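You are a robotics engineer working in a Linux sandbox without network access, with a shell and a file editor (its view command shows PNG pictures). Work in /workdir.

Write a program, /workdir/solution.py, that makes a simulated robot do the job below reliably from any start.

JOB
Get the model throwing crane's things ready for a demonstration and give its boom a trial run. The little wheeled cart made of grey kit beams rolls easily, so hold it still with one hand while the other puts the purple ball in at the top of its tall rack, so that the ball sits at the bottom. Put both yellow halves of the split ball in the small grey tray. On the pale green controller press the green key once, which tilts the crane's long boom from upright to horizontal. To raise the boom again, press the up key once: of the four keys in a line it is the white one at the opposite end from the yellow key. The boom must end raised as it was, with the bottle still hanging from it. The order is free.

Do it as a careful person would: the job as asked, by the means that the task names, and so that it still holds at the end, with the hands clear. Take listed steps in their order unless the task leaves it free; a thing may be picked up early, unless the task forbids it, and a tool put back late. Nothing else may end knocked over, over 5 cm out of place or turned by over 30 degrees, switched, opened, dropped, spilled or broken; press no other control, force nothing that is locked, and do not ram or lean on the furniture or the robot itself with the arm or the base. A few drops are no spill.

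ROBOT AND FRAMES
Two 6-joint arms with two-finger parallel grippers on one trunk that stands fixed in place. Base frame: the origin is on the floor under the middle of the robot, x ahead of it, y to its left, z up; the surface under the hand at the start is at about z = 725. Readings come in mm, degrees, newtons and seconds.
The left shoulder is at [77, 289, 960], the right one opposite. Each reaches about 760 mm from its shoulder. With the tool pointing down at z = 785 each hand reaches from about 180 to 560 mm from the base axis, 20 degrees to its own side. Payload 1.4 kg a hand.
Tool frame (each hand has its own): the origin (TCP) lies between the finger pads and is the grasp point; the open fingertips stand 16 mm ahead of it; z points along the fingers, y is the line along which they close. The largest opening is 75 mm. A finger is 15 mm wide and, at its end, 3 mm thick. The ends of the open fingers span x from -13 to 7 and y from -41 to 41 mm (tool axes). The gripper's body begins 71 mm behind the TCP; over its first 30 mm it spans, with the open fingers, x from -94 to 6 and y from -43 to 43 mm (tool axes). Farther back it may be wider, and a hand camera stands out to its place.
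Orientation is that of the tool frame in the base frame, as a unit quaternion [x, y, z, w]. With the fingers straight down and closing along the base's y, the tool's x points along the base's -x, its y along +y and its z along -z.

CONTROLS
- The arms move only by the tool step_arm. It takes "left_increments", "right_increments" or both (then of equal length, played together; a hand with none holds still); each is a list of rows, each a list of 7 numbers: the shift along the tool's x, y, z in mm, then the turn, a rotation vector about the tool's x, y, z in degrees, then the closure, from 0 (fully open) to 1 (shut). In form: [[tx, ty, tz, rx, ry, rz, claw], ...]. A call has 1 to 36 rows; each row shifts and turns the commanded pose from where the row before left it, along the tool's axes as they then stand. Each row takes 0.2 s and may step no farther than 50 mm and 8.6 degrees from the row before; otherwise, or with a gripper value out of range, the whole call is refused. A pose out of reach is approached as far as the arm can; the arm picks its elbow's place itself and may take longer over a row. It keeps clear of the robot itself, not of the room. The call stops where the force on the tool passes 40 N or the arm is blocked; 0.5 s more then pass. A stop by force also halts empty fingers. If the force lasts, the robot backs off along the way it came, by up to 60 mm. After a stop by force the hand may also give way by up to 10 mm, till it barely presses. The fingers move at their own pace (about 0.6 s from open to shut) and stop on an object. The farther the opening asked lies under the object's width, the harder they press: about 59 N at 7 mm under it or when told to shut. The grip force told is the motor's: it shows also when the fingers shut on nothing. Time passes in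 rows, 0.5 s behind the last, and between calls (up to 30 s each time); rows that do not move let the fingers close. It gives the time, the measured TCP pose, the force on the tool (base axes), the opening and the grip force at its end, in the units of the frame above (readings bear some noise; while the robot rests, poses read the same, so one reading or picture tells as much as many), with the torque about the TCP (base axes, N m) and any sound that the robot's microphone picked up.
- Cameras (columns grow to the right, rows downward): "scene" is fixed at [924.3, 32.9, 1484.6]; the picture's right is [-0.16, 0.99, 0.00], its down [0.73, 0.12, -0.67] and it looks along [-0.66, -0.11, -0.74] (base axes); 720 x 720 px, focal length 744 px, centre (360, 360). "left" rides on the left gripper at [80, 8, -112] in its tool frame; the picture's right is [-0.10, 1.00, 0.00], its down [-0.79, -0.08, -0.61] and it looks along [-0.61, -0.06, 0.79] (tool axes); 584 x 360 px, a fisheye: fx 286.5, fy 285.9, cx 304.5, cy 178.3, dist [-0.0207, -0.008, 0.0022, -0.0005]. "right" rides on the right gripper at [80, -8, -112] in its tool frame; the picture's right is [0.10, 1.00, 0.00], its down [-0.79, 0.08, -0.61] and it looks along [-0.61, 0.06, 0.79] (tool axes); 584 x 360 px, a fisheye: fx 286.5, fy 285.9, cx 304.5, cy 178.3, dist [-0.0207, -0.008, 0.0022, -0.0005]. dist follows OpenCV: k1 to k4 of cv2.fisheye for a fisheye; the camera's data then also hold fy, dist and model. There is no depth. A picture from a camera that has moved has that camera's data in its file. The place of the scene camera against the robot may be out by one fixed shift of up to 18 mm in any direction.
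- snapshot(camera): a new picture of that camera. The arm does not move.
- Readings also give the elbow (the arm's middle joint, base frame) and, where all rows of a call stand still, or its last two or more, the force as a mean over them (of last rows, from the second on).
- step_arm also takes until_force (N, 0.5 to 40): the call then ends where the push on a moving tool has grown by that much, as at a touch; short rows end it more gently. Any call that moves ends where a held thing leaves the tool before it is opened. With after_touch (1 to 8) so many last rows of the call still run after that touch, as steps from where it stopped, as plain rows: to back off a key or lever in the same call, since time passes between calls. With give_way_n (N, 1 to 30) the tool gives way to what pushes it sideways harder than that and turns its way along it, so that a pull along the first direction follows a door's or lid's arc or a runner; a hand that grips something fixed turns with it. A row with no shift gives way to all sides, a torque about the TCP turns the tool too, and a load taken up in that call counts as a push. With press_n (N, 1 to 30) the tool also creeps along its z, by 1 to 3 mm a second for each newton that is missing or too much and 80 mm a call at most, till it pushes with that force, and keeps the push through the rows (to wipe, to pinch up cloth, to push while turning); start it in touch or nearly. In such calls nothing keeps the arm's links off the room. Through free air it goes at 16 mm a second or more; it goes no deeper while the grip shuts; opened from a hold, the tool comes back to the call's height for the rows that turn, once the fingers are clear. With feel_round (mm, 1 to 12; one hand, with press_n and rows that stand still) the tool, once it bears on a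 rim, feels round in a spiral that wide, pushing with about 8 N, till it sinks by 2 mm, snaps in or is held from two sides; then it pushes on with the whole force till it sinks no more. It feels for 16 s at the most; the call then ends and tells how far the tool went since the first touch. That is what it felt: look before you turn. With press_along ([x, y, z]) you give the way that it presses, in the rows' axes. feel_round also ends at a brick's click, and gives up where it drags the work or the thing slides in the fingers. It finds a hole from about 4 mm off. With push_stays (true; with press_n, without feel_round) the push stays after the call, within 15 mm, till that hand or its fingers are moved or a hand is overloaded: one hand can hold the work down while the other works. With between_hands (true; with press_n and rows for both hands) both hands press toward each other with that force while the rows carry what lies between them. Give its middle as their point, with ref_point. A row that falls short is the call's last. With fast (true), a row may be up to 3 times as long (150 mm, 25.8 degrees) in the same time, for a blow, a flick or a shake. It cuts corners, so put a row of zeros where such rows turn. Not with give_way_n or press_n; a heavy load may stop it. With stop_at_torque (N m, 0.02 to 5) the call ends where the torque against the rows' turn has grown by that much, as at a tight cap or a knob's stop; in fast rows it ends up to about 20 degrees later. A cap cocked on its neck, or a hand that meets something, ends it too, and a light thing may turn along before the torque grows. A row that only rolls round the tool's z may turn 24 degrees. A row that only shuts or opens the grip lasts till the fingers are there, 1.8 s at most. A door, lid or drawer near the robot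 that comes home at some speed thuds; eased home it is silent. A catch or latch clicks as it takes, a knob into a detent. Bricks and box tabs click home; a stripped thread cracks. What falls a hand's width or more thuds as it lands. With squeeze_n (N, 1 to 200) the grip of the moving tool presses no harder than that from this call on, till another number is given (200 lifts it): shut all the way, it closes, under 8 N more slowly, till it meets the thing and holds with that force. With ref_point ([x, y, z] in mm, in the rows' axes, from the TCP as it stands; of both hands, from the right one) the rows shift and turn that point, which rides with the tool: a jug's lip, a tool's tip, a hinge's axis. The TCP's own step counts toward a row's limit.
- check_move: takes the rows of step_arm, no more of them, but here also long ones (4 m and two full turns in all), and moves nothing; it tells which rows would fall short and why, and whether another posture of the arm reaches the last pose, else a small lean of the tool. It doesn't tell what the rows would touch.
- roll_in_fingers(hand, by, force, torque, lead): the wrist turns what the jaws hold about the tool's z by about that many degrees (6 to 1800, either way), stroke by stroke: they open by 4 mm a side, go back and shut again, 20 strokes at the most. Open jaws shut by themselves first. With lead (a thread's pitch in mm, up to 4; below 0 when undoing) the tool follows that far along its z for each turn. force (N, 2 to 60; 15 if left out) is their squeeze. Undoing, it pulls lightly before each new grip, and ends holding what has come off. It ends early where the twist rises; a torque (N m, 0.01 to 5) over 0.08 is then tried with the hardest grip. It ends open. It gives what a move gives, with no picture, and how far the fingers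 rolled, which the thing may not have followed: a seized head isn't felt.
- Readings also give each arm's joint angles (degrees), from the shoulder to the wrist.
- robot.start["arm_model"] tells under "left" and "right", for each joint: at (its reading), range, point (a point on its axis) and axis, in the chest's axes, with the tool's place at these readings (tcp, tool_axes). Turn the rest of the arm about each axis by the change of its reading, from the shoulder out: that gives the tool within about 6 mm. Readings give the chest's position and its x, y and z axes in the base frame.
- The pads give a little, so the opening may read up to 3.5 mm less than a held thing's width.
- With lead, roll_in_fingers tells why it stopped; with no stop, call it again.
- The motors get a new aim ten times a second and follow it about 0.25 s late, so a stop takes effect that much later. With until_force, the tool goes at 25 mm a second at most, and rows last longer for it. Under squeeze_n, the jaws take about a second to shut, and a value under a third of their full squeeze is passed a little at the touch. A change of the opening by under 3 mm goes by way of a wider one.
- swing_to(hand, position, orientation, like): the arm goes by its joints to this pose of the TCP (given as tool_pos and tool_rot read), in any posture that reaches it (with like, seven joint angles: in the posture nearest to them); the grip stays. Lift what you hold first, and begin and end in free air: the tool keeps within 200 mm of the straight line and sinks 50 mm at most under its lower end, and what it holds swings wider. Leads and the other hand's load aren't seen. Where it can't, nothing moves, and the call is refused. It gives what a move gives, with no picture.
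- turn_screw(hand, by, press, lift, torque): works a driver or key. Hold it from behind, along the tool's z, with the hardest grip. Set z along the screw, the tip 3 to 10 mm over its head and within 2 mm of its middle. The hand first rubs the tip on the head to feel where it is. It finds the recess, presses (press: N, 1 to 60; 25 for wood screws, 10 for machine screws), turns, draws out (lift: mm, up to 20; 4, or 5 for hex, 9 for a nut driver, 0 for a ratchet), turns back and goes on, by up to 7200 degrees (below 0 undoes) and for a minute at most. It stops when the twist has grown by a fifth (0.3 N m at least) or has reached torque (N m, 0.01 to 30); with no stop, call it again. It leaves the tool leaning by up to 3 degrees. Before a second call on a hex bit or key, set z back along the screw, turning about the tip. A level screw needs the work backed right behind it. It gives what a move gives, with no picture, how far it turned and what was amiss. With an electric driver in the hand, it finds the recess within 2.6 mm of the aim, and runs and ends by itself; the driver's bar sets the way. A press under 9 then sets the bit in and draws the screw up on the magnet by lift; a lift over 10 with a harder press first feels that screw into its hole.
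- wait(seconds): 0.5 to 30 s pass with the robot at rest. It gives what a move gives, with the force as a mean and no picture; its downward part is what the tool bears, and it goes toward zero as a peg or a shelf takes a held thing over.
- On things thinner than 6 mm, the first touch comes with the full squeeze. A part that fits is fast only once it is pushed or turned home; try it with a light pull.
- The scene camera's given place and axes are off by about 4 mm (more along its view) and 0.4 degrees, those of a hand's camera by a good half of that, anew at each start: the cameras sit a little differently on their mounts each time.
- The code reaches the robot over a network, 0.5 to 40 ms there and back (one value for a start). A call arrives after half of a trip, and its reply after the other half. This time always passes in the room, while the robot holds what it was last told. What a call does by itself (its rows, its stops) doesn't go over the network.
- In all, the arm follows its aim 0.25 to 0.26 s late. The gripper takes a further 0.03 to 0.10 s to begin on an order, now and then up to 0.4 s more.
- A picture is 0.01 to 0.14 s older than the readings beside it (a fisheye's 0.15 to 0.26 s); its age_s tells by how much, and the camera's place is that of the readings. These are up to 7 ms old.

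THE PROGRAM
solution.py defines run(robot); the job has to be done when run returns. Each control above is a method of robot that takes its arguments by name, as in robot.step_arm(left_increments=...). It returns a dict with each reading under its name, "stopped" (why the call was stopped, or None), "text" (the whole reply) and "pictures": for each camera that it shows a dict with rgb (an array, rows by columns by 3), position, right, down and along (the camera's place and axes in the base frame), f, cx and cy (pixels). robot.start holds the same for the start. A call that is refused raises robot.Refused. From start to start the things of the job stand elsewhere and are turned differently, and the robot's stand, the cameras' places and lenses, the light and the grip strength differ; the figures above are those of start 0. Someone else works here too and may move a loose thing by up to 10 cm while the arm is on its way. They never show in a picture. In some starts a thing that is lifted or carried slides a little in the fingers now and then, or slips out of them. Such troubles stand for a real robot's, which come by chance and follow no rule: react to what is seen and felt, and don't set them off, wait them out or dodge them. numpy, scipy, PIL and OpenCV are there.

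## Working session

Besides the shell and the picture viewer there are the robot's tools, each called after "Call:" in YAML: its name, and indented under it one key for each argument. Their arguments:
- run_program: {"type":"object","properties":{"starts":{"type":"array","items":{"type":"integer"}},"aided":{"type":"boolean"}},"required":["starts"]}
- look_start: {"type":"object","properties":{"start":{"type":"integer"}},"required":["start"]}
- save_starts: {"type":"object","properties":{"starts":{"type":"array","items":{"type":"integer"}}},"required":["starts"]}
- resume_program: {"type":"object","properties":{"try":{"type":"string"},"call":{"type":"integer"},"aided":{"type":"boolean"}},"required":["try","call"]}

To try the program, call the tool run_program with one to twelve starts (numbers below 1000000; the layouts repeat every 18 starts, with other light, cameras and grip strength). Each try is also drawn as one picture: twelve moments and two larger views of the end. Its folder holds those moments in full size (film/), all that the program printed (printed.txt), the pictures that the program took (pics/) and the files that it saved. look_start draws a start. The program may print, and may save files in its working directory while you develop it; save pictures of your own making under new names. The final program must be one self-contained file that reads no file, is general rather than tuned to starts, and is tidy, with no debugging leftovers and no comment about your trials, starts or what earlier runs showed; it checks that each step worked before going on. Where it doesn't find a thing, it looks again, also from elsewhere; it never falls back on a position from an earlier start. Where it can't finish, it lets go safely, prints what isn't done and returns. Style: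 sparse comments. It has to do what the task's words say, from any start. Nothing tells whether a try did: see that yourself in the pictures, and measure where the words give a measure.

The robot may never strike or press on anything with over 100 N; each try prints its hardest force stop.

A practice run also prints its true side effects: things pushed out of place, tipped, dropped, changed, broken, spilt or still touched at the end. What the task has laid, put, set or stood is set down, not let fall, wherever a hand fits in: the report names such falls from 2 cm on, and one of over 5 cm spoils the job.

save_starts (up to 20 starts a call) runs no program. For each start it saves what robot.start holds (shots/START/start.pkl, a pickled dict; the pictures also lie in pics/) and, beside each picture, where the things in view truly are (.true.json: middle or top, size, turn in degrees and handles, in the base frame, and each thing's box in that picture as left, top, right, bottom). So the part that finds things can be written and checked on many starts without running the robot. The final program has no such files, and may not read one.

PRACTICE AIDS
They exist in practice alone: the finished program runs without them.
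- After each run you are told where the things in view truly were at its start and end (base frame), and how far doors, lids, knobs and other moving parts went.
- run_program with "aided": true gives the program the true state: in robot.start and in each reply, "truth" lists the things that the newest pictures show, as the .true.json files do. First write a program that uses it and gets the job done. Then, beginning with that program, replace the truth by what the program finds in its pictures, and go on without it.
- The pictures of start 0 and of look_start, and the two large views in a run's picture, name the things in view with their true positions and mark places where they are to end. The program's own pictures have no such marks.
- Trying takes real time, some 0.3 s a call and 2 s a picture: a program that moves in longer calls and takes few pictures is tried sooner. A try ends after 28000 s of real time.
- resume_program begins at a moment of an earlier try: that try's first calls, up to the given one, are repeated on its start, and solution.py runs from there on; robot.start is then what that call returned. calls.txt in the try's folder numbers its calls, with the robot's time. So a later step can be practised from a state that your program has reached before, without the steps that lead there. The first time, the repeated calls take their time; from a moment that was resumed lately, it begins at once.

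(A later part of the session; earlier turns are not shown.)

Call:
run_program:
  starts: [2,12]
  aided: true

```text
start 2: the program ran to its end; ended at 305 s after 139 calls; force stops 0; side effects: none; picture: runs/012_start2/film.png
truly, at the start (base frame, mm): ball cart middle [424.0, -144.0, 834.0], turned -105.0 degrees; plastic ball middle [590.0, -250.0, 751.0], turned -118.0 degrees; cart ball rack top [414.0, -147.0, 770.0], turned -105.0 degrees; half of a split ball middle [542.0, 152.0, 738.0], turned -117.0 degrees; grey scrap tray top [467.0, 42.0, 728.0], turned -135.0 degrees; half of a split ball middle [537.0, -71.0, 738.0], turned -135.0 degrees; level key middle [675.0, -6.0, 770.0], slid to -0.0 (shut 0.0, open 2.0); up key middle [687.0, 17.0, 770.0], slid to -0.0 (shut 0.0, open 2.0); ball gate middle [384.0, -136.0, 781.0], turned to 0.0 degrees (shut 0.0, open 95.0); cart front wheel middle [341.0, -177.0, 736.0], turned to 0.0 degrees (shut 0.0, open 360.0); cart lamp key middle [479.0, -158.0, 796.0], slid to -0.0 (shut 0.0, open 2.0); cart front wheel middle [369.0, -74.0, 736.0], turned to 0.0 degrees (shut 0.0, open 360.0); cart wheel middle [441.0, -218.0, 753.0], turned to 0.0 degrees (shut 0.0, open 360.0); cart wheel middle [476.0, -88.0, 753.0], turned to 0.0 degrees (shut 0.0, open 360.0); printer front flap middle [315.0, -491.0, 935.0], turned to -0.0 degrees (shut 0.0, open 88.0); scrap tray middle [467.0, 42.0, 742.0], turned -135.0 degrees
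truly, at the end (base frame, mm): ball cart middle [425.0, -144.0, 834.0], turned -105.0 degrees; plastic ball middle [416.0, -151.0, 796.0], turned -175.0 degrees; cart ball rack top [415.0, -148.0, 770.0], turned -105.0 degrees; half of a split ball middle [477.0, 68.0, 742.0], turned -154.0 degrees; grey scrap tray top [462.0, 41.0, 728.0], turned -134.0 degrees; half of a split ball middle [436.0, 19.0, 742.0], turned 166.0 degrees; level key middle [675.0, -6.0, 770.0], slid to -0.0 (shut 0.0, open 2.0); up key middle [687.0, 17.0, 770.0], slid to -0.0 (shut 0.0, open 2.0); printer front flap middle [315.0, -491.0, 935.0], turned to -0.0 degrees (shut 0.0, open 88.0); ball gate middle [385.0, -137.0, 781.0], turned to 0.0 degrees (shut 0.0, open 95.0); cart front wheel middle [342.0, -178.0, 736.0], turned to 6.6 degrees (shut 0.0, open 360.0); cart wheel middle [443.0, -218.0, 753.0], turned to -3.0 degrees (shut 0.0, open 360.0); cart lamp key middle [480.0, -159.0, 796.0], slid to -0.0 (shut 0.0, open 2.0); cart front wheel middle [370.0, -74.0, 736.0], turned to 5.4 degrees (shut 0.0, open 360.0); cart wheel middle [476.0, -88.0, 753.0], turned to -1.4 degrees (shut 0.0, open 360.0); scrap tray middle [462.0, 41.0, 742.0], turned -134.0 degrees
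truly, parts that move: level key slides from 0 (shut) to 2 (open) mm: -0 at the start, -0 to -0 on the way, -0 at the end; up key slides from 0 (shut) to 2 (open) mm: -0 at the start, -0 to -0 on the way, -0 at the end; ball gate turns from 0 (shut) to 95 (open) degrees: 0 at the start, 0 to 0 on the way, 0 at the end; cart front wheel turns from 0 (shut) to 360 (open) degrees: 0 at the start, 0 to 6.8 on the way, 6.8 at the end; cart lamp key slides from 0 (shut) to 2 (open) mm: -0 at the start, -0 to -0 on the way, -0 at the end; cart front wheel turns from 0 (shut) to 360 (open) degrees: 0 at the start, 0 to 5.6 on the way, 5.6 at the end; cart wheel turns from 0 (shut) to 360 (open) degrees: 0 at the start, -0.6 to 1.3 on the way, -0.6 at the end; cart wheel turns from 0 (shut) to 360 (open) degrees: 0 at the start, -1.4 to 0.7 on the way, -1.4 at the end
: (array([681.1,  -8.9]), -119), 'tray': (array([464.3,  56.8]), 45)} None True [] [array([28.7, 11.6, 26.2]), array([-34.7,   6.7,  26.1])]
real 578

start 12: the program ran to its end; ended at 443 s after 193 calls; force stops 0; side effects: none; picture: runs/012_start12/film.png
truly, at the start (base frame, mm): ball cart middle [355.0, -54.0, 834.0], turned -126.0 degrees; plastic ball middle [496.0, -134.0, 751.0], turned -160.0 degrees; cart ball rack top [344.0, -54.0, 770.0], turned -126.0 degrees; half of a split ball middle [511.0, 254.0, 738.0], turned -155.0 degrees; grey scrap tray top [450.0, 158.0, 728.0], turned -54.0 degrees; half of a split ball middle [502.0, 35.0, 738.0], turned -135.0 degrees; level key middle [639.0, 100.0, 770.0], slid to -0.0 (shut 0.0, open 2.0); up key middle [652.0, 123.0, 770.0], slid to -0.0 (shut 0.0, open 2.0); cart lamp key middle [401.0, -87.0, 796.0], slid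 to -0.0 (shut 0.0, open 2.0); ball gate middle [320.0, -32.0, 781.0], turned to 0.0 degrees (shut 0.0, open 95.0); cart wheel middle [344.0, -129.0, 753.0], turned to 0.0 degrees (shut 0.0, open 360.0); cart front wheel middle [266.0, -55.0, 736.0], turned to 0.0 degrees (shut 0.0, open 360.0); cart wheel middle [423.0, -21.0, 753.0], turned to 0.0 degrees (shut 0.0, open 360.0); cart front wheel middle [328.0, 31.0, 736.0], turned to 0.0 degrees (shut 0.0, open 360.0); printer front flap middle [280.0, -385.0, 935.0], turned to -0.0 degrees (shut 0.0, open 88.0); scrap tray middle [450.0, 158.0, 742.0], turned -54.0 degrees
truly, at the end (base frame, mm): ball cart middle [352.0, -52.0, 834.0], turned -123.0 degrees; plastic ball middle [340.0, -51.0, 796.0], turned -79.0 degrees; cart ball rack top [341.0, -53.0, 770.0], turned -123.0 degrees; half of a split ball middle [511.0, 254.0, 738.0], turned -155.0 degrees; grey scrap tray top [450.0, 158.0, 728.0], turned -54.0 degrees; half of a split ball middle [463.0, 134.0, 742.0], turned -98.0 degrees; level key middle [639.0, 100.0, 770.0], slid to -0.0 (shut 0.0, open 2.0); up key middle [652.0, 123.0, 770.0], slid to -0.0 (shut 0.0, open 2.0); printer front flap middle [280.0, -385.0, 935.0], turned to -0.0 degrees (shut 0.0, open 88.0); cart wheel middle [345.0, -128.0, 753.0], turned to -1.3 degrees (shut 0.0, open 360.0); cart lamp key middle [399.0, -83.0, 796.0], slid to -0.0 (shut 0.0, open 2.0); ball gate middle [316.0, -33.0, 781.0], turned to 0.0 degrees (shut 0.0, open 95.0); cart front wheel middle [263.0, -58.0, 736.0], turned to 11.2 degrees (shut 0.0, open 360.0); printer paper drawer middle [373.0, -435.0, 776.0], slid to 0.0 (shut 0.0, open 310.0); cart front wheel middle [321.0, 32.0, 736.0], turned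 to 26.6 degrees (shut 0.0, open 360.0); scrap tray middle [450.0, 158.0, 742.0], turned -54.0 degrees
truly, parts that move: level key slides from 0 (shut) to 2 (open) mm: -0 at the start, -0 to -0 on the way, -0 at the end; up key slides from 0 (shut) to 2 (open) mm: -0 at the start, -0 to -0 on the way, -0 at the end; cart lamp key slides from 0 (shut) to 2 (open) mm: -0 at the start, -0 to -0 on the way, -0 at the end; ball gate turns from 0 (shut) to 95 (open) degrees: 0 at the start, 0 to 0 on the way, 0 at the end; cart wheel turns from 0 (shut) to 360 (open) degrees: 0 at the start, -0.8 to 0 on the way, -0.8 at the end; cart front wheel turns from 0 (shut) to 360 (open) degrees: 0 at the start, 0 to 0 on the way, 0 at the end; cart wheel turns from 0 (shut) to 360 (open) degrees: 0 at the start, -0.4 to 0 on the way, -0.2 at the end; cart front wheel turns from 0 (shut) to 360 (open) degrees: 0 at the start, -0.8 to 0 on the way, -0.2 at the end
y([636.4,  60.1]), -119), 'tray': (array([441. , 135.9]), 126)} None True [(array([503.7, 232.6, 751.2]), 1)] [array([-27.9,   5.2,  26.2])]
real 848
```

```bash
cd /workdir; ls; ls runs | tail -20; wc -l dev/src/*.py; cat runs/012_start12/out.txt
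```

```text
dev
pics
runs
shots
solution.py
start0
002_start0
003_start2
004_start2
005_start0
005_start16
005_start3
006_start0
007_start0
008_start1
009_start0
010_start0
011_start12
011_start2
012_start12
012_start2
   97 dev/src/a_geom.py
  273 dev/src/b_vision.py
   74 dev/src/b_wround.py
  101 dev/src/b_zmodels.py
  302 dev/src/c_arm.py
  144 dev/src/d_cell.py
   65 dev/src/e_opts.py
  149 dev/src/f_job.py
 1205 total
   survey set() {'cart': (array([336.1, -79.7]), -126), 'controller': (array([636.4,  60.1]), -119), 'tray': (array([441.9, 135.7]), 127)} [ 488.9 -161.   751.1] False [(array([503.7, 232.6, 751.2]), 1), (array([494.7,  12.2, 751.2]), 1)] []
clear_halves 3
   survey set() {'cart': (array([336. , -79.7]), -126), 'controller': (array([636.4,  60.1]), -119), 'tray': (array([441.8, 135.7]), 127)} [ 488.8 -161.   751.1] False [(array([503.7, 232.7, 751.2]), 1), (array([494.7,  12.1, 751.2]), 1)] []
     sight half [ 3.8 33.6  0.8]
clear_halves: the half is not where it was
   survey set() {'cart': (array([336. , -79.7]), -126), 'controller': (array([636.4,  60.1]), -119), 'tray': (array([441.7, 135.7]), 126)} [ 488.8 -161.   751.1] False [(array([503.7, 232.7, 751.2]), 1), (array([494.7,  12.1, 751.2]), 1)] []
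     sight half [ 3.8 33.4  1.1]
     sight half [ 5.2 35.3 -0.2]
     sight half [ 6.4 33.9 -1.4]
     sight half [ 6.4 29.9 -1.6]
   gripped 50.8
     sight tray 0.8 [ 4.3 34.4  2.4] [ 1.2  2.5 -1.1]
     sight tray 0.81 [ 3.9 29.9  0.7] [ 2.8  5.2 -0.1]
     sight tray 0.73 [ 4.6 26.3  4.5] [ 0.2  6.3 -0.5]
   stowed [array([-23.6,   2.3,  27.8])]
   survey set() {'cart': (array([336. , -79.7]), -126), 'controller': (array([636.4,  60.1]), -119), 'tray': (array([441.2, 135.8]), 126)} [ 488.9 -160.9  751.1] False [(array([503.7, 232.6, 751.2]), 1)] [array([-27.7,   5.2,  26.2])]
     sight half [ 0.4 27.7 -1.8]
     sight half [-0.2 26.2 -2.6]
     sight half [ 1.3 25.2 -3.6]
     sight half [-9.6 11.1  3.4]
clear_halves: the half has shifted
   survey set() {'cart': (array([336. , -79.7]), -126), 'controller': (array([636.4,  60.1]), -119), 'tray': (array([441. , 135.9]), 126)} [ 488.9 -161.   751.1] False [(array([503.7, 232.6, 751.2]), 1)] [array([-27.9,   5.3,  26.2])]
     sight half [ 1.1 27.8 -2.1]
     sight half [-0.1 26.1 -2.8]
     sight half [ 1.7 25.  -4. ]
     sight half [-13.8   6.    7.4]
clear_halves: the half has shifted
   survey set() {'cart': (array([336. , -79.7]), -126), 'controller': (array([636.4,  60.1]), -119), 'tray': (array([441. , 135.9]), 126)} [ 488.8 -161.   751.1] False [(array([503.7, 232.6, 751.2]), 1)] [array([-27.9,   5.2,  26.2])]
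     sight half [ 0.9 27.7 -2.1]
     sight half [ 0.1 26.2 -3.1]
     sight half [ 1.5 25.2 -3.7]
     sight half [-15.7  15.2   5.3]
clear_halves: the half has shifted
   survey set() {'cart': (array([336. , -79.7]), -126), 'controller': (array([636.4,  60.1]), -119), 'tray': (array([441.1, 135.9]), 126)} [ 488.8 -161.   751.1] False [(array([503.7, 232.7, 751.2]), 1)] [array([-27.9,   5.2,  26.2])]
     sight half [ 0.8 27.7 -2. ]
     sight half [ 0.1 26.2 -3. ]
     sight half [ 1.6 25.  -3.7]
     sight half [-11.7   8.9   5.3]
clear_halves: the half has shifted
   survey set() {'cart': (array([336. , -79.7]), -126), 'controller': (array([636.4,  60.1]), -119), 'tray': (array([441. , 135.9]), 126)} [ 488.8 -161.   751.1] False [(array([503.7, 232.6, 751.2]), 1)] [array([-27.9,   5.3,  26.2])]
     sight half [ 0.6 27.4 -1.7]
     sight half [ 0.2 26.2 -3.1]
     sight half [ 1.6 25.4 -4. ]
     sight half [-12.7   7.5   6.7]
clear_halves: the half has shifted
-> False 118 258.4
load_ball 118
   survey set() {'cart': (array([336. , -79.7]), -126), 'controller': (array([636.4,  60.1]), -119), 'tray': (array([441.1, 135.9]), 126)} [ 488.9 -161.   751.1] False [(array([503.7, 232.6, 751.2]), 1)] [array([-27.9,   5.2,  26.2])]
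     sight ball [ 5.2 25.4 -5. ]
     sight ball [ 4.7 26.8 -5.5]
     sight ball [ 7.3 23.6 -5.7]
     sight ball [ 8.6 22.3 -6.4]
   gripped 50.2
load_ball: the hand does not see the cart where it was
   survey set() {'cart': (array([336. , -79.7]), -126), 'controller': (array([636.4,  60.1]), -119), 'tray': (array([441. , 135.9]), 126)} None False [(array([503.7, 232.6, 751.2]), 1)] [array([-27.9,   5.2,  26.2])]
load_ball: the hand does not see the cart where it was
   survey set() {'cart': (array([336. , -79.7]), -126), 'controller': (array([636.4,  60.1]), -119), 'tray': (array([441. , 135.9]), 126)} None False [(array([503.7, 232.6, 751.2]), 1)] [array([-27.9,   5.2,  26.2])]
load_ball: the hand does not see the cart where it was
   survey set() {'cart': (array([336. , -79.7]), -126), 'controller': (array([636.4,  60.1]), -119), 'tray': (array([441. , 135.9]), 126)} None False [(array([503.7, 232.7, 751.2]), 1)] [array([-27.9,   5.2,  26.2])]
load_ball: the hand does not see the cart where it was
   survey set() {'cart': (array([336. , -79.7]), -126), 'controller': (array([636.4,  60.1]), -119), 'tray': (array([441. , 135.9]), 126)} None False [(array([503.7, 232.6, 751.2]), 1)] [array([-27.9,   5.2,  26.2])]
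load_ball: the hand does not see the cart where it was
   survey set() {'cart': (array([336. , -79.7]), -126), 'controller': (array([636.4,  60.1]), -119), 'tray': (array([441. , 135.9]), 126)} None False [(array([503.7, 232.6, 751.2]), 1)] [array([-27.9,   5.2,  26.2])]
     sight cart 0.36 [ 8.3 27.5 -1.2] [2.7 2.4 0.2]
     sight cart 0.52 [10.8 32.7  1.6] [ 2.4  4.2 -1. ]
     sight cart 0.52 [10.8 31.5  1.3] [ 2.3  3.9 -1.3]
     sight cart 0.52 [12.2 31.3  0.7] [ 2.1  3.3 -0.8]
   holding 11.5
     sight cart 0.62 [ 4.1 29.2 -1.2] [0.9 2.2 3.1]
     sight cart 0.65 [ 4.7 29.1 -0.7] [0.9 2.7 3.1]
     sight cart 0.64 [ 6.2 28.  -1.2] [0.9 2.5 3. ]
  !! 185 None ['heard: thud']
-> True 192 443.1
   survey set() {'cart': (array([333. , -78.4]), -123), 'controller': (array([636.4,  60.1]), -119), 'tray': (array([441. , 135.9]), 126)} None True [(array([503.7, 232.6, 751.2]), 1)] [array([-27.9,   5.2,  26.2])]
real 848
```

```bash
cd /workdir; cat dev/src/a_geom.py dev/src/c_arm.py
```

```text
"""Loads the ball cart, clears the split ball into the tray and gives the crane's boom a trial run.

Lengths are in mm and angles in degrees. The scene camera gives the rough layout; every grasp and
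key press is then aimed with the hand's own camera, since the arm's readings are a few degrees off.
"""
import itertools

import cv2
import numpy as np
from scipy import ndimage
from scipy.optimize import least_squares
from scipy.spatial.transform import Rotation

TABLE = 725.0
RADIUS = 26.0
UP = np.array([0.0, 0.0, 1.0])


class Trouble(Exception):
    """A step did not work."""


# ---------------------------------------------------------------- geometry

def unit(v):
    v = np.asarray(v, float)
    return v / np.linalg.norm(v, axis=-1, keepdims=True)


def turn(rotvec):
    return Rotation.from_rotvec(rotvec, degrees=True).as_matrix()


def rotvec(matrix):
    return Rotation.from_matrix(matrix).as_rotvec(degrees=True)


def bearing(v):
    return float(np.degrees(np.arctan2(v[1], v[0])))


def wrap(angle, period=360.0):
    return (angle + period / 2) % period - period / 2


def aim(heading, tilt, roll):
    """Tool axes: fingers down, tilted towards the heading, then rolled about themselves."""
    return turn([0, 0, heading]) @ turn([0, -tilt, 0]) @ np.diag([-1.0, 1, -1]) @ turn([0, 0, roll])


class Pose:
    def __init__(self, p, R=None):
        self.p = np.array(p, float)
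        self.R = np.eye(3) if R is None else np.array(R, float)

    @classmethod
    def flat(cls, x, y, yaw):
        return cls([x, y, TABLE], turn([0, 0, yaw]))

    @property
    def yaw(self):
        return bearing(self.R[:, 0])

    def __call__(self, points):
        return np.asarray(points, float) @ self.R.T + self.p

    def __matmul__(self, other):
        return Pose(self(other.p), self.R @ other.R)

    def inverse(self):
        return Pose(-self.p @ self.R, self.R.T)

    def shifted(self, by):
        return Pose(self.p + by, self.R)


class Box:
    """An obstacle: a box in a frame, grown by a margin."""

    def __init__(self, frame, low, high, margin=0.0):
        low, high = np.array(low, float), np.array(high, float)
        self.pose = frame @ Pose((low + high) / 2)
        self.half = (high - low) / 2
        self.margin = margin

    @classmethod
    def rod(cls, a, b, radius):
        along = np.asarray(b, float) - a
        frame = Pose(a, Rotation.align_vectors([along + 1e-9], [UP])[0].as_matrix())
        return cls(frame, (0, 0, 0), (0, 0, np.linalg.norm(along)), radius)

    def distance(self, points):
        d = np.abs((points - self.pose.p) @ self.pose.R) - self.half
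        outside = np.maximum(d, 0)
        inside = np.minimum(np.maximum(np.maximum(d[..., 0], d[..., 1]), d[..., 2]), 0)
        return np.sqrt(np.einsum("...i,...i->...", outside, outside)) + inside - self.margin


# ---------------------------------------------------------------- arms

JOINTS = [0, 1, 3, 4, 5, 6]
FINGERTIP = np.array([0.0, 0.0, 16.0])
# Spheres (x, y, z, radius) in the tool frame; a finger's y counts from its pad.
FINGER = np.array([(-3, 1, 11, 5), (3, 1, 11, 5), (2, 2, -2, 5), (-13, 2, 0, 5), (1, 4, -16, 7), (-24, 4, -14, 7),
                   (-2, 8, -36, 10), (-38, 7, -31, 9), (-54, 10, -48, 11), (-6, 13, -62, 14), (-38, 13, -62, 14),
                   (-66, 13, -64, 13), (-85, 12, -69, 12)], float)
FINGER_CORNERS = np.array([(8, -1, 17), (8, 4, 17), (-9, -1, 17), (-9, 4, 17), (8, -1, -70), (8, 27, -57), (8, 27, -70),
                           (-94, -1, -62), (-94, 25, -62)], float)
PALM = np.array([(x, y, -85, 18) for x in (-10, -43, -76) for y in (-34, 0, 34)]
                + [(-43, 0, z, 32) for z in (-115, -145, -175)]
                + [(x, 0, -123, 11) for x in (5, 30, 55)] + [(84, 0, -123, 22)], float)


class Kinematics:
    """One arm's chain, for whole batches of postures."""

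    def __init__(self, start, side):
        model = start["arm_model"][side]
        chest = Pose(start["chest position"], np.array(start["chest axes"]).T)
        self.rest = np.array(model["at"])[JOINTS]
        self.limits = np.array(model["range"])[JOINTS]
        self.points = chest(np.array(model["point"])[JOINTS])
        self.axes = unit(np.array(model["axis"])[JOINTS] @ chest.R.T)
        self.tool = chest @ Pose(model["tcp"], Rotation.from_matrix(np.array(model["tool_axes"]).T).as_matrix())
        _, shoulder, elbow, wrist, motor, _ = self.points
        centre = self.tool([-43, 0, -167])
        self.links = [(1, np.linspace(shoulder, elbow, 4)[1:], 42), (2, np.linspace(elbow, wrist, 7)[1:], 40),
                      (3, np.linspace(wrist, centre, 3)[1:2], 38),
                      (3, centre + np.outer([36, 64], unit(motor - centre)), 36)]

    def chain(self, q):
        R, t, frames = np.tile(np.eye(3), (len(q), 1, 1)), np.zeros((len(q), 3)), []
        for i in range(6):
            step = turn(np.outer(q[:, i] - self.rest[i], self.axes[i]))
            t = t + np.einsum("nij,nj->ni", R, self.points[i] - step @ self.points[i])
            R = R @ step
            frames.append((R, t))
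        return frames, R @ self.tool.p + t, R @ self.tool.R

    def solve(self, p, R, seed):
        """Postures for tool poses, and how far (degrees) each is from a joint's end; -1 if out of reach."""
        q = np.array(np.broadcast_to(seed, (len(p), 6)), float)
        for _ in range(25):
            frames, at, axes = self.chain(q)
            error = np.hstack([p - at, 200 * np.radians(rotvec(R @ axes.transpose(0, 2, 1)))])
            spins = np.stack([F @ a for (F, _), a in zip(frames, self.axes)], 1)
            pivots = np.stack([F @ c + t for (F, t), c in zip(frames, self.points)], 1)
            J = np.concatenate([np.cross(spins, at[:, None] - pivots), 200 * spins], 2)
            step = np.degrees(np.linalg.solve(J @ J.transpose(0, 2, 1) + 25 * np.eye(6), J @ error[..., None]))[..., 0]
            q = np.clip(q + step / np.maximum(1, np.abs(step).max(1, keepdims=True) / 20), *self.limits.T)
        return q, np.where(np.linalg.norm(error, axis=1) < 1, self.slack(q), -1)

    def slack(self, q):
        room = np.minimum(q - self.limits[:, 0], self.limits[:, 1] - q)
        return (room - [0, 0, 0, 0, 8, 0]).min(-1)

    def spheres(self, q, opening, load=None):
        frames, p, R = self.chain(q)
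        hand = [PALM] + [(FINGER + [0, opening / 2, 0, 0]) * [1, side, 1, 1] for side in (-1, 1)]
        hand = np.vstack(hand if load is None else hand + [np.r_[load.in_tool, RADIUS]])
        centres, radii = [hand[:, :3] @ R.transpose(0, 2, 1) + p[:, None]], [hand[:, 3]]
        for link, points, radius in self.links:
            F, t = frames[link]
            centres.append(points @ F.transpose(0, 2, 1) + t[:, None])
            radii.append(np.full(len(points), radius))
        return np.concatenate(centres, 1), np.concatenate(radii)


class Plan:
    """A stand-off pose with its posture, and the goal that is approached from there."""

    def __init__(self, cost, above, goal, posture):
        self.cost, self.above, self.goal, self.posture = cost, above, goal, posture


class Arm:
    def __init__(self, cell, side):
        self.cell, self.side = cell, side
        self.kin = Kinematics(cell.robot.start, side)
        self.command = self.pose
        self.claw = 0.0
        self.load = self.picked = self.way_out = None
        self.bias = np.zeros(2)

    def read(self, name):
        return self.cell.readings[f"{self.side}_{name}"]

    @property
    def pose(self):
        return Pose(self.read("tool_pos"), Rotation.from_quat(self.read("tool_rot")).as_matrix())

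    @property
    def joints(self):
        return np.array(self.read("joint angles"))[JOINTS]

    @property
    def opening(self):
        return self.read("gripper_width")

    def heading_to(self, point):
        return bearing(point - self.kin.points[0])

    def outline(self):
        """The arm as obstacles for the other one."""
        frames, p, R = self.kin.chain(self.joints[None])
        tool = Pose(p[0], R[0])
        elbow, wrist, motor = (frames[i][0][0] @ self.kin.points[i] + frames[i][1][0] for i in (2, 3, 4))
        y = self.opening / 2
        return [Box.rod(self.kin.points[0], elbow, 50), Box.rod(elbow, wrist, 50),
                Box.rod(wrist, tool([-43, 0, -110]), 45), Box.rod(motor, motor, 62),
                Box(tool, (-94, -y - 27, -100), (7, y + 27, -50), 5), Box(tool, (-65, -y - 15, -50), (7, y + 15, -15), 5),
                Box(tool, (-35, -y - 5, -15), (7, y + 5, 16), 5), Box.rod(tool([0, 0, -123]), tool([84, 0, -123]), 25)]

    def clearance(self, q, obstacles, opening=None):
        centres, radii = self.kin.spheres(q, self.opening if opening is None else opening, self.load)
        return np.stack([(box.distance(centres) - radii).min(1) for box in obstacles], 1)

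    def choose(self, options, obstacles, opening, touched=(), loaded=True):
        """The best of several (cost, stand-off, goal) by reach and room; only the goal may be close to what is touched."""
        poses = [pose for option in options for pose in option[1:]]
        p = np.array([pose.p for pose in poses])
        q, slack = self.kin.solve(p, np.array([pose.R for pose in poses]), self.kin.rest)
        centres, radii = self.kin.spheres(q, opening, self.load if loaded else None)
        # At the goal the aim is true at the fingertips, and less so the farther back a part lies.
        wanted = np.minimum(30, 2 + 0.15 * np.linalg.norm(centres - p[:, None], axis=2))
        wanted[::2] = 40
        lack = np.stack([np.maximum(0, 1 - (box.distance(centres) - radii) / wanted).max(1)
                         for box in [*touched, *obstacles]], 1)
        lack[1::2, :len(touched)] = 0
        cost = (8 * lack ** 2 + 30 * np.maximum(0, lack - 1)).sum(1)
        cost += 4 * np.maximum(0, 1 - slack / 18) ** 2 + 1e3 * (slack < 3) + (np.maximum(0, 68 - q[:, 2]) / 14) ** 3
        cost = cost.reshape(-1, 2).max(1) + [option[0] for option in options]
        best = int(np.argmin(cost))
        self.why = (lack[2 * best:2 * best + 2], [*touched, *obstacles], q[2 * best:2 * best + 2])  # DEV
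        return Plan(cost[best], *options[best][1:], q[2 * best])

    def route(self, goal, obstacles, wanted=50.0):
        """A short joint path to a posture that keeps its distance from the obstacles."""
        start = self.joints
        s = np.linspace(0, 1, 25)[:, None]
        straight = start + s * (goal - start)
        bends = np.hstack([np.sin(np.pi * s), np.sin(2 * np.pi * s)])
        ends = np.minimum(self.clearance(straight[[0, -1]], obstacles), wanted)
        fade = np.minimum(1, 5 * s)
        needed = np.minimum(ends[0] + (wanted - ends[0]) * fade, ends[1] + (wanted - ends[1]) * fade[::-1])

        def rate(shapes):
            paths = straight + bends @ shapes
            room = self.clearance(paths.reshape(-1, 6), obstacles).reshape(len(paths), len(s), -1)
            cost = (np.maximum(0, needed - room) ** 2).sum((1, 2)) * 0.2
            cost += (np.maximum(0, 5 - self.kin.slack(paths[:, 1:-1])) ** 2).sum(1) * 5
            cost += np.linalg.norm(np.diff(paths, axis=1) * [2, 2, 1.5, 1, 1, 0.5], axis=2).sum(1)
            return cost, paths, (room - np.minimum(ends.min(0), 4)).min((1, 2)), (needed - room).max((1, 2))

        random = np.random.default_rng(0)
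        best, spread = np.zeros((2, 6)), np.array([[14, 18, 18, 22, 22, 25], [7, 9, 9, 11, 11, 12.0]])
        _, paths, safe, short = rate(best[None])
        pick = 0
        for _ in range(0 if short[0] < 4 else 9):
            shapes = np.concatenate([best[None], best + spread * random.standard_normal((70, 2, 6))])
            cost, paths, safe, short = rate(shapes)
            pick = int(np.argmin(cost))
            best, spread = shapes[pick], spread * 0.72
        if safe[pick] < -6:
            raise Trouble("no clear way there")
        return paths[pick]

    def play(self, poses, stride=28.0, rest=0, **options):
        """Commands the tool through the poses, then lets it rest for some rows."""
        rows, at = [], self.command
        for pose in poses:
            shift, spin = pose.p - at.p, rotvec(at.R.T @ pose.R)
            n = int(max(1, np.ceil(np.linalg.norm(shift) / stride), np.ceil(np.linalg.norm(spin) / 7)))
            for _ in range(n):
                rows.append([*map(float, shift / n @ at.R), *map(float, spin / n), self.claw])
                at = Pose(at.p + shift / n, at.R @ turn(spin / n))
        rows += [[0.0] * 6 + [self.claw]] * rest
        for i in range(0, len(rows), 36):
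            stopped = self.cell.step(**{f"{self.side}_increments": rows[i:i + 36]}, **options)
            if stopped or "out of reach" in self.cell.readings["text"]:
                self.cell.wait(1)
                self.command = self.pose
                raise Trouble(f"the {self.side} arm stopped short: {stopped or 'out of reach'}")
        self.command = at

    def move(self, goal, within=None):
        """Goes straight to a pose; given a tolerance, takes out the lag of the soft joints too."""
        lag = np.clip(self.command.p - self.pose.p, -8, 8) if within else 0
        self.play([goal.shifted(lag)], stride=15, rest=3)
        for _ in range(4 if within else 0):
            miss = goal.p - self.pose.p
            if np.linalg.norm(miss) < within or np.linalg.norm(self.command.p + miss - goal.p) > 22:
                break
            self.play([self.command.shifted(0.8 * miss)], stride=15, rest=3)

    def travel(self, posture):
        self.back_out()
        if np.abs(posture - self.joints).max() < 3:
            return
        path = self.route(posture, self.cell.obstacles(self))
        _, p, R = self.kin.chain(path)
        pace = np.maximum(np.linalg.norm(np.diff(p, axis=0), axis=1) / 26,
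                          np.linalg.norm(rotvec(R[:-1].transpose(0, 2, 1) @ R[1:]), axis=1) / 6.5)
        pace = np.r_[0, np.cumsum(pace + 1e-6)]
        n = int(np.ceil(pace[-1])) + 2
        marks = np.r_[0.4, np.arange(1, n - 1), n - 1.4, n - 1] / (n - 1) * pace[-1]
        _, p, R = self.kin.chain(np.stack([np.interp(marks, pace, joint) for joint in path.T], 1))
        self.play([Pose(a, b) for a, b in zip(p, R)], stride=40, rest=3)

    def arrive(self, plan, target):
        """Goes to the stand-off and makes sure that the target is still where the plan has it."""
        if plan.cost > 40:
            raise Trouble(f"the {self.side} hand cannot get at the {target.name}")
        self.travel(plan.posture)
        for _ in range(3):
            offset = target.sight(self.look())
            if np.linalg.norm(offset[:2] - self.bias) > 28:
                self.bias = np.clip(offset[:2], -25, 25)
                raise Trouble(f"the {target.name} is not where it was")
            self.bias = offset[:2]
            if np.linalg.norm(plan.above.p + offset - self.pose.p) < 16:
                break
            self.move(plan.above.shifted(offset), within=6)

    def close_in(self, plan, target, stages, within=2.0):
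        """Nears the goal in stages, each a share of the stand-off, and aims anew between them."""
        for i, stage in enumerate(stages):
            before = target.offset
            if i and np.linalg.norm(target.sight(self.look()) - before) > 18:
                raise Trouble(f"the {target.name} has shifted")
            self.way_out = plan.above.shifted(target.offset)
            self.move(plan.goal.shifted(target.offset + stage * (plan.above.p - plan.goal.p)), within)

    def back_out(self):
        pose, self.way_out = self.way_out, None
        if pose is not None:
            self.move(pose)

    def park(self):
        sign = 1 if self.side == "left" else -1
        options = []
        for x, y, heading in itertools.product((200, 230, 260), (170, 200, 230), (-20, 0, 20)):
            pose = Pose([x, sign * y, 1015], aim(heading, 18, 0))
            options.append(((abs(x - 230) + abs(y - 230) + abs(heading)) / 200, pose, pose))
        self.travel(self.choose(options, self.cell.obstacles(self, but=["arm"]), 75).posture)

    def grip(self, opening, squeeze=None):
        self.claw = float(np.clip(1 - opening / 75, 0, 1))
        self.play([], rest=3, **({} if squeeze is None else {"squeeze_n": squeeze}))

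    def holds(self):
        return self.opening > 40

    def let_go(self, opening):
        self.grip(opening)
        self.load = None

    def look(self):
        """A picture from the hand's camera, without the hand itself and what it holds."""
        view = View(self.cell.robot.snapshot(camera=self.side)["pictures"][self.side])
        for side in (-1, 1):
            view.hide(self.pose((FINGER_CORNERS + [0, self.opening / 2, 0]) * [1, side, 1]))
        view.hide(self.pose(list(itertools.product((5, -94), (-48, 48), (-68, -110)))))
        if self.load:
            view.hide_ball(self.pose(self.load.in_tool), RADIUS + 6)
        return view


class RoundTarget:
    """The ball or a half as a hand's camera sees it; offset is how far that is from where it was planned for."""

    def __init__(self, thing):
        self.thing, self.name, self.offset = thing, thing.name, np.zeros(3)

    def sight(self, view):
        offsets = [seen.centre - self.thing.centre for seen in find_rounds(view, self.thing.colour, [self.thing.opens])]
        if not offsets:
            raise Trouble(f"the hand does not see the {self.name}")
        self.offset = min(offsets, key=lambda offset: np.linalg.norm(offset - self.offset))
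        print("     sight", self.name, self.offset)  # DEV
        return self.offset


class ModelTarget:
    """The same for a point on the cart, the tray or the controller."""

    def __init__(self, model, pose, point):
        self.model, self.name, self.point, self.offset = model, model.name, point, np.zeros(3)
        self.planned = self.pose = pose

    def sight(self, view):
        if self.model is TRAY:
            view.free[ndimage.binary_dilation(coloured(view, GOLD), iterations=3)] = 0
        pose, match = self.model.track(view, self.pose)
        if match < 0.65 * self.model.sure or abs(wrap(pose.yaw - self.planned.yaw)) > 12:
            raise Trouble(f"the hand does not see the {self.name} where it was")
        self.pose, self.offset = pose, pose(self.point) - self.planned(self.point)
        print("     sight", self.name, round(match, 2), self.offset, rotvec(pose.R @ self.planned.R.T))  # DEV
        return self.offset
```

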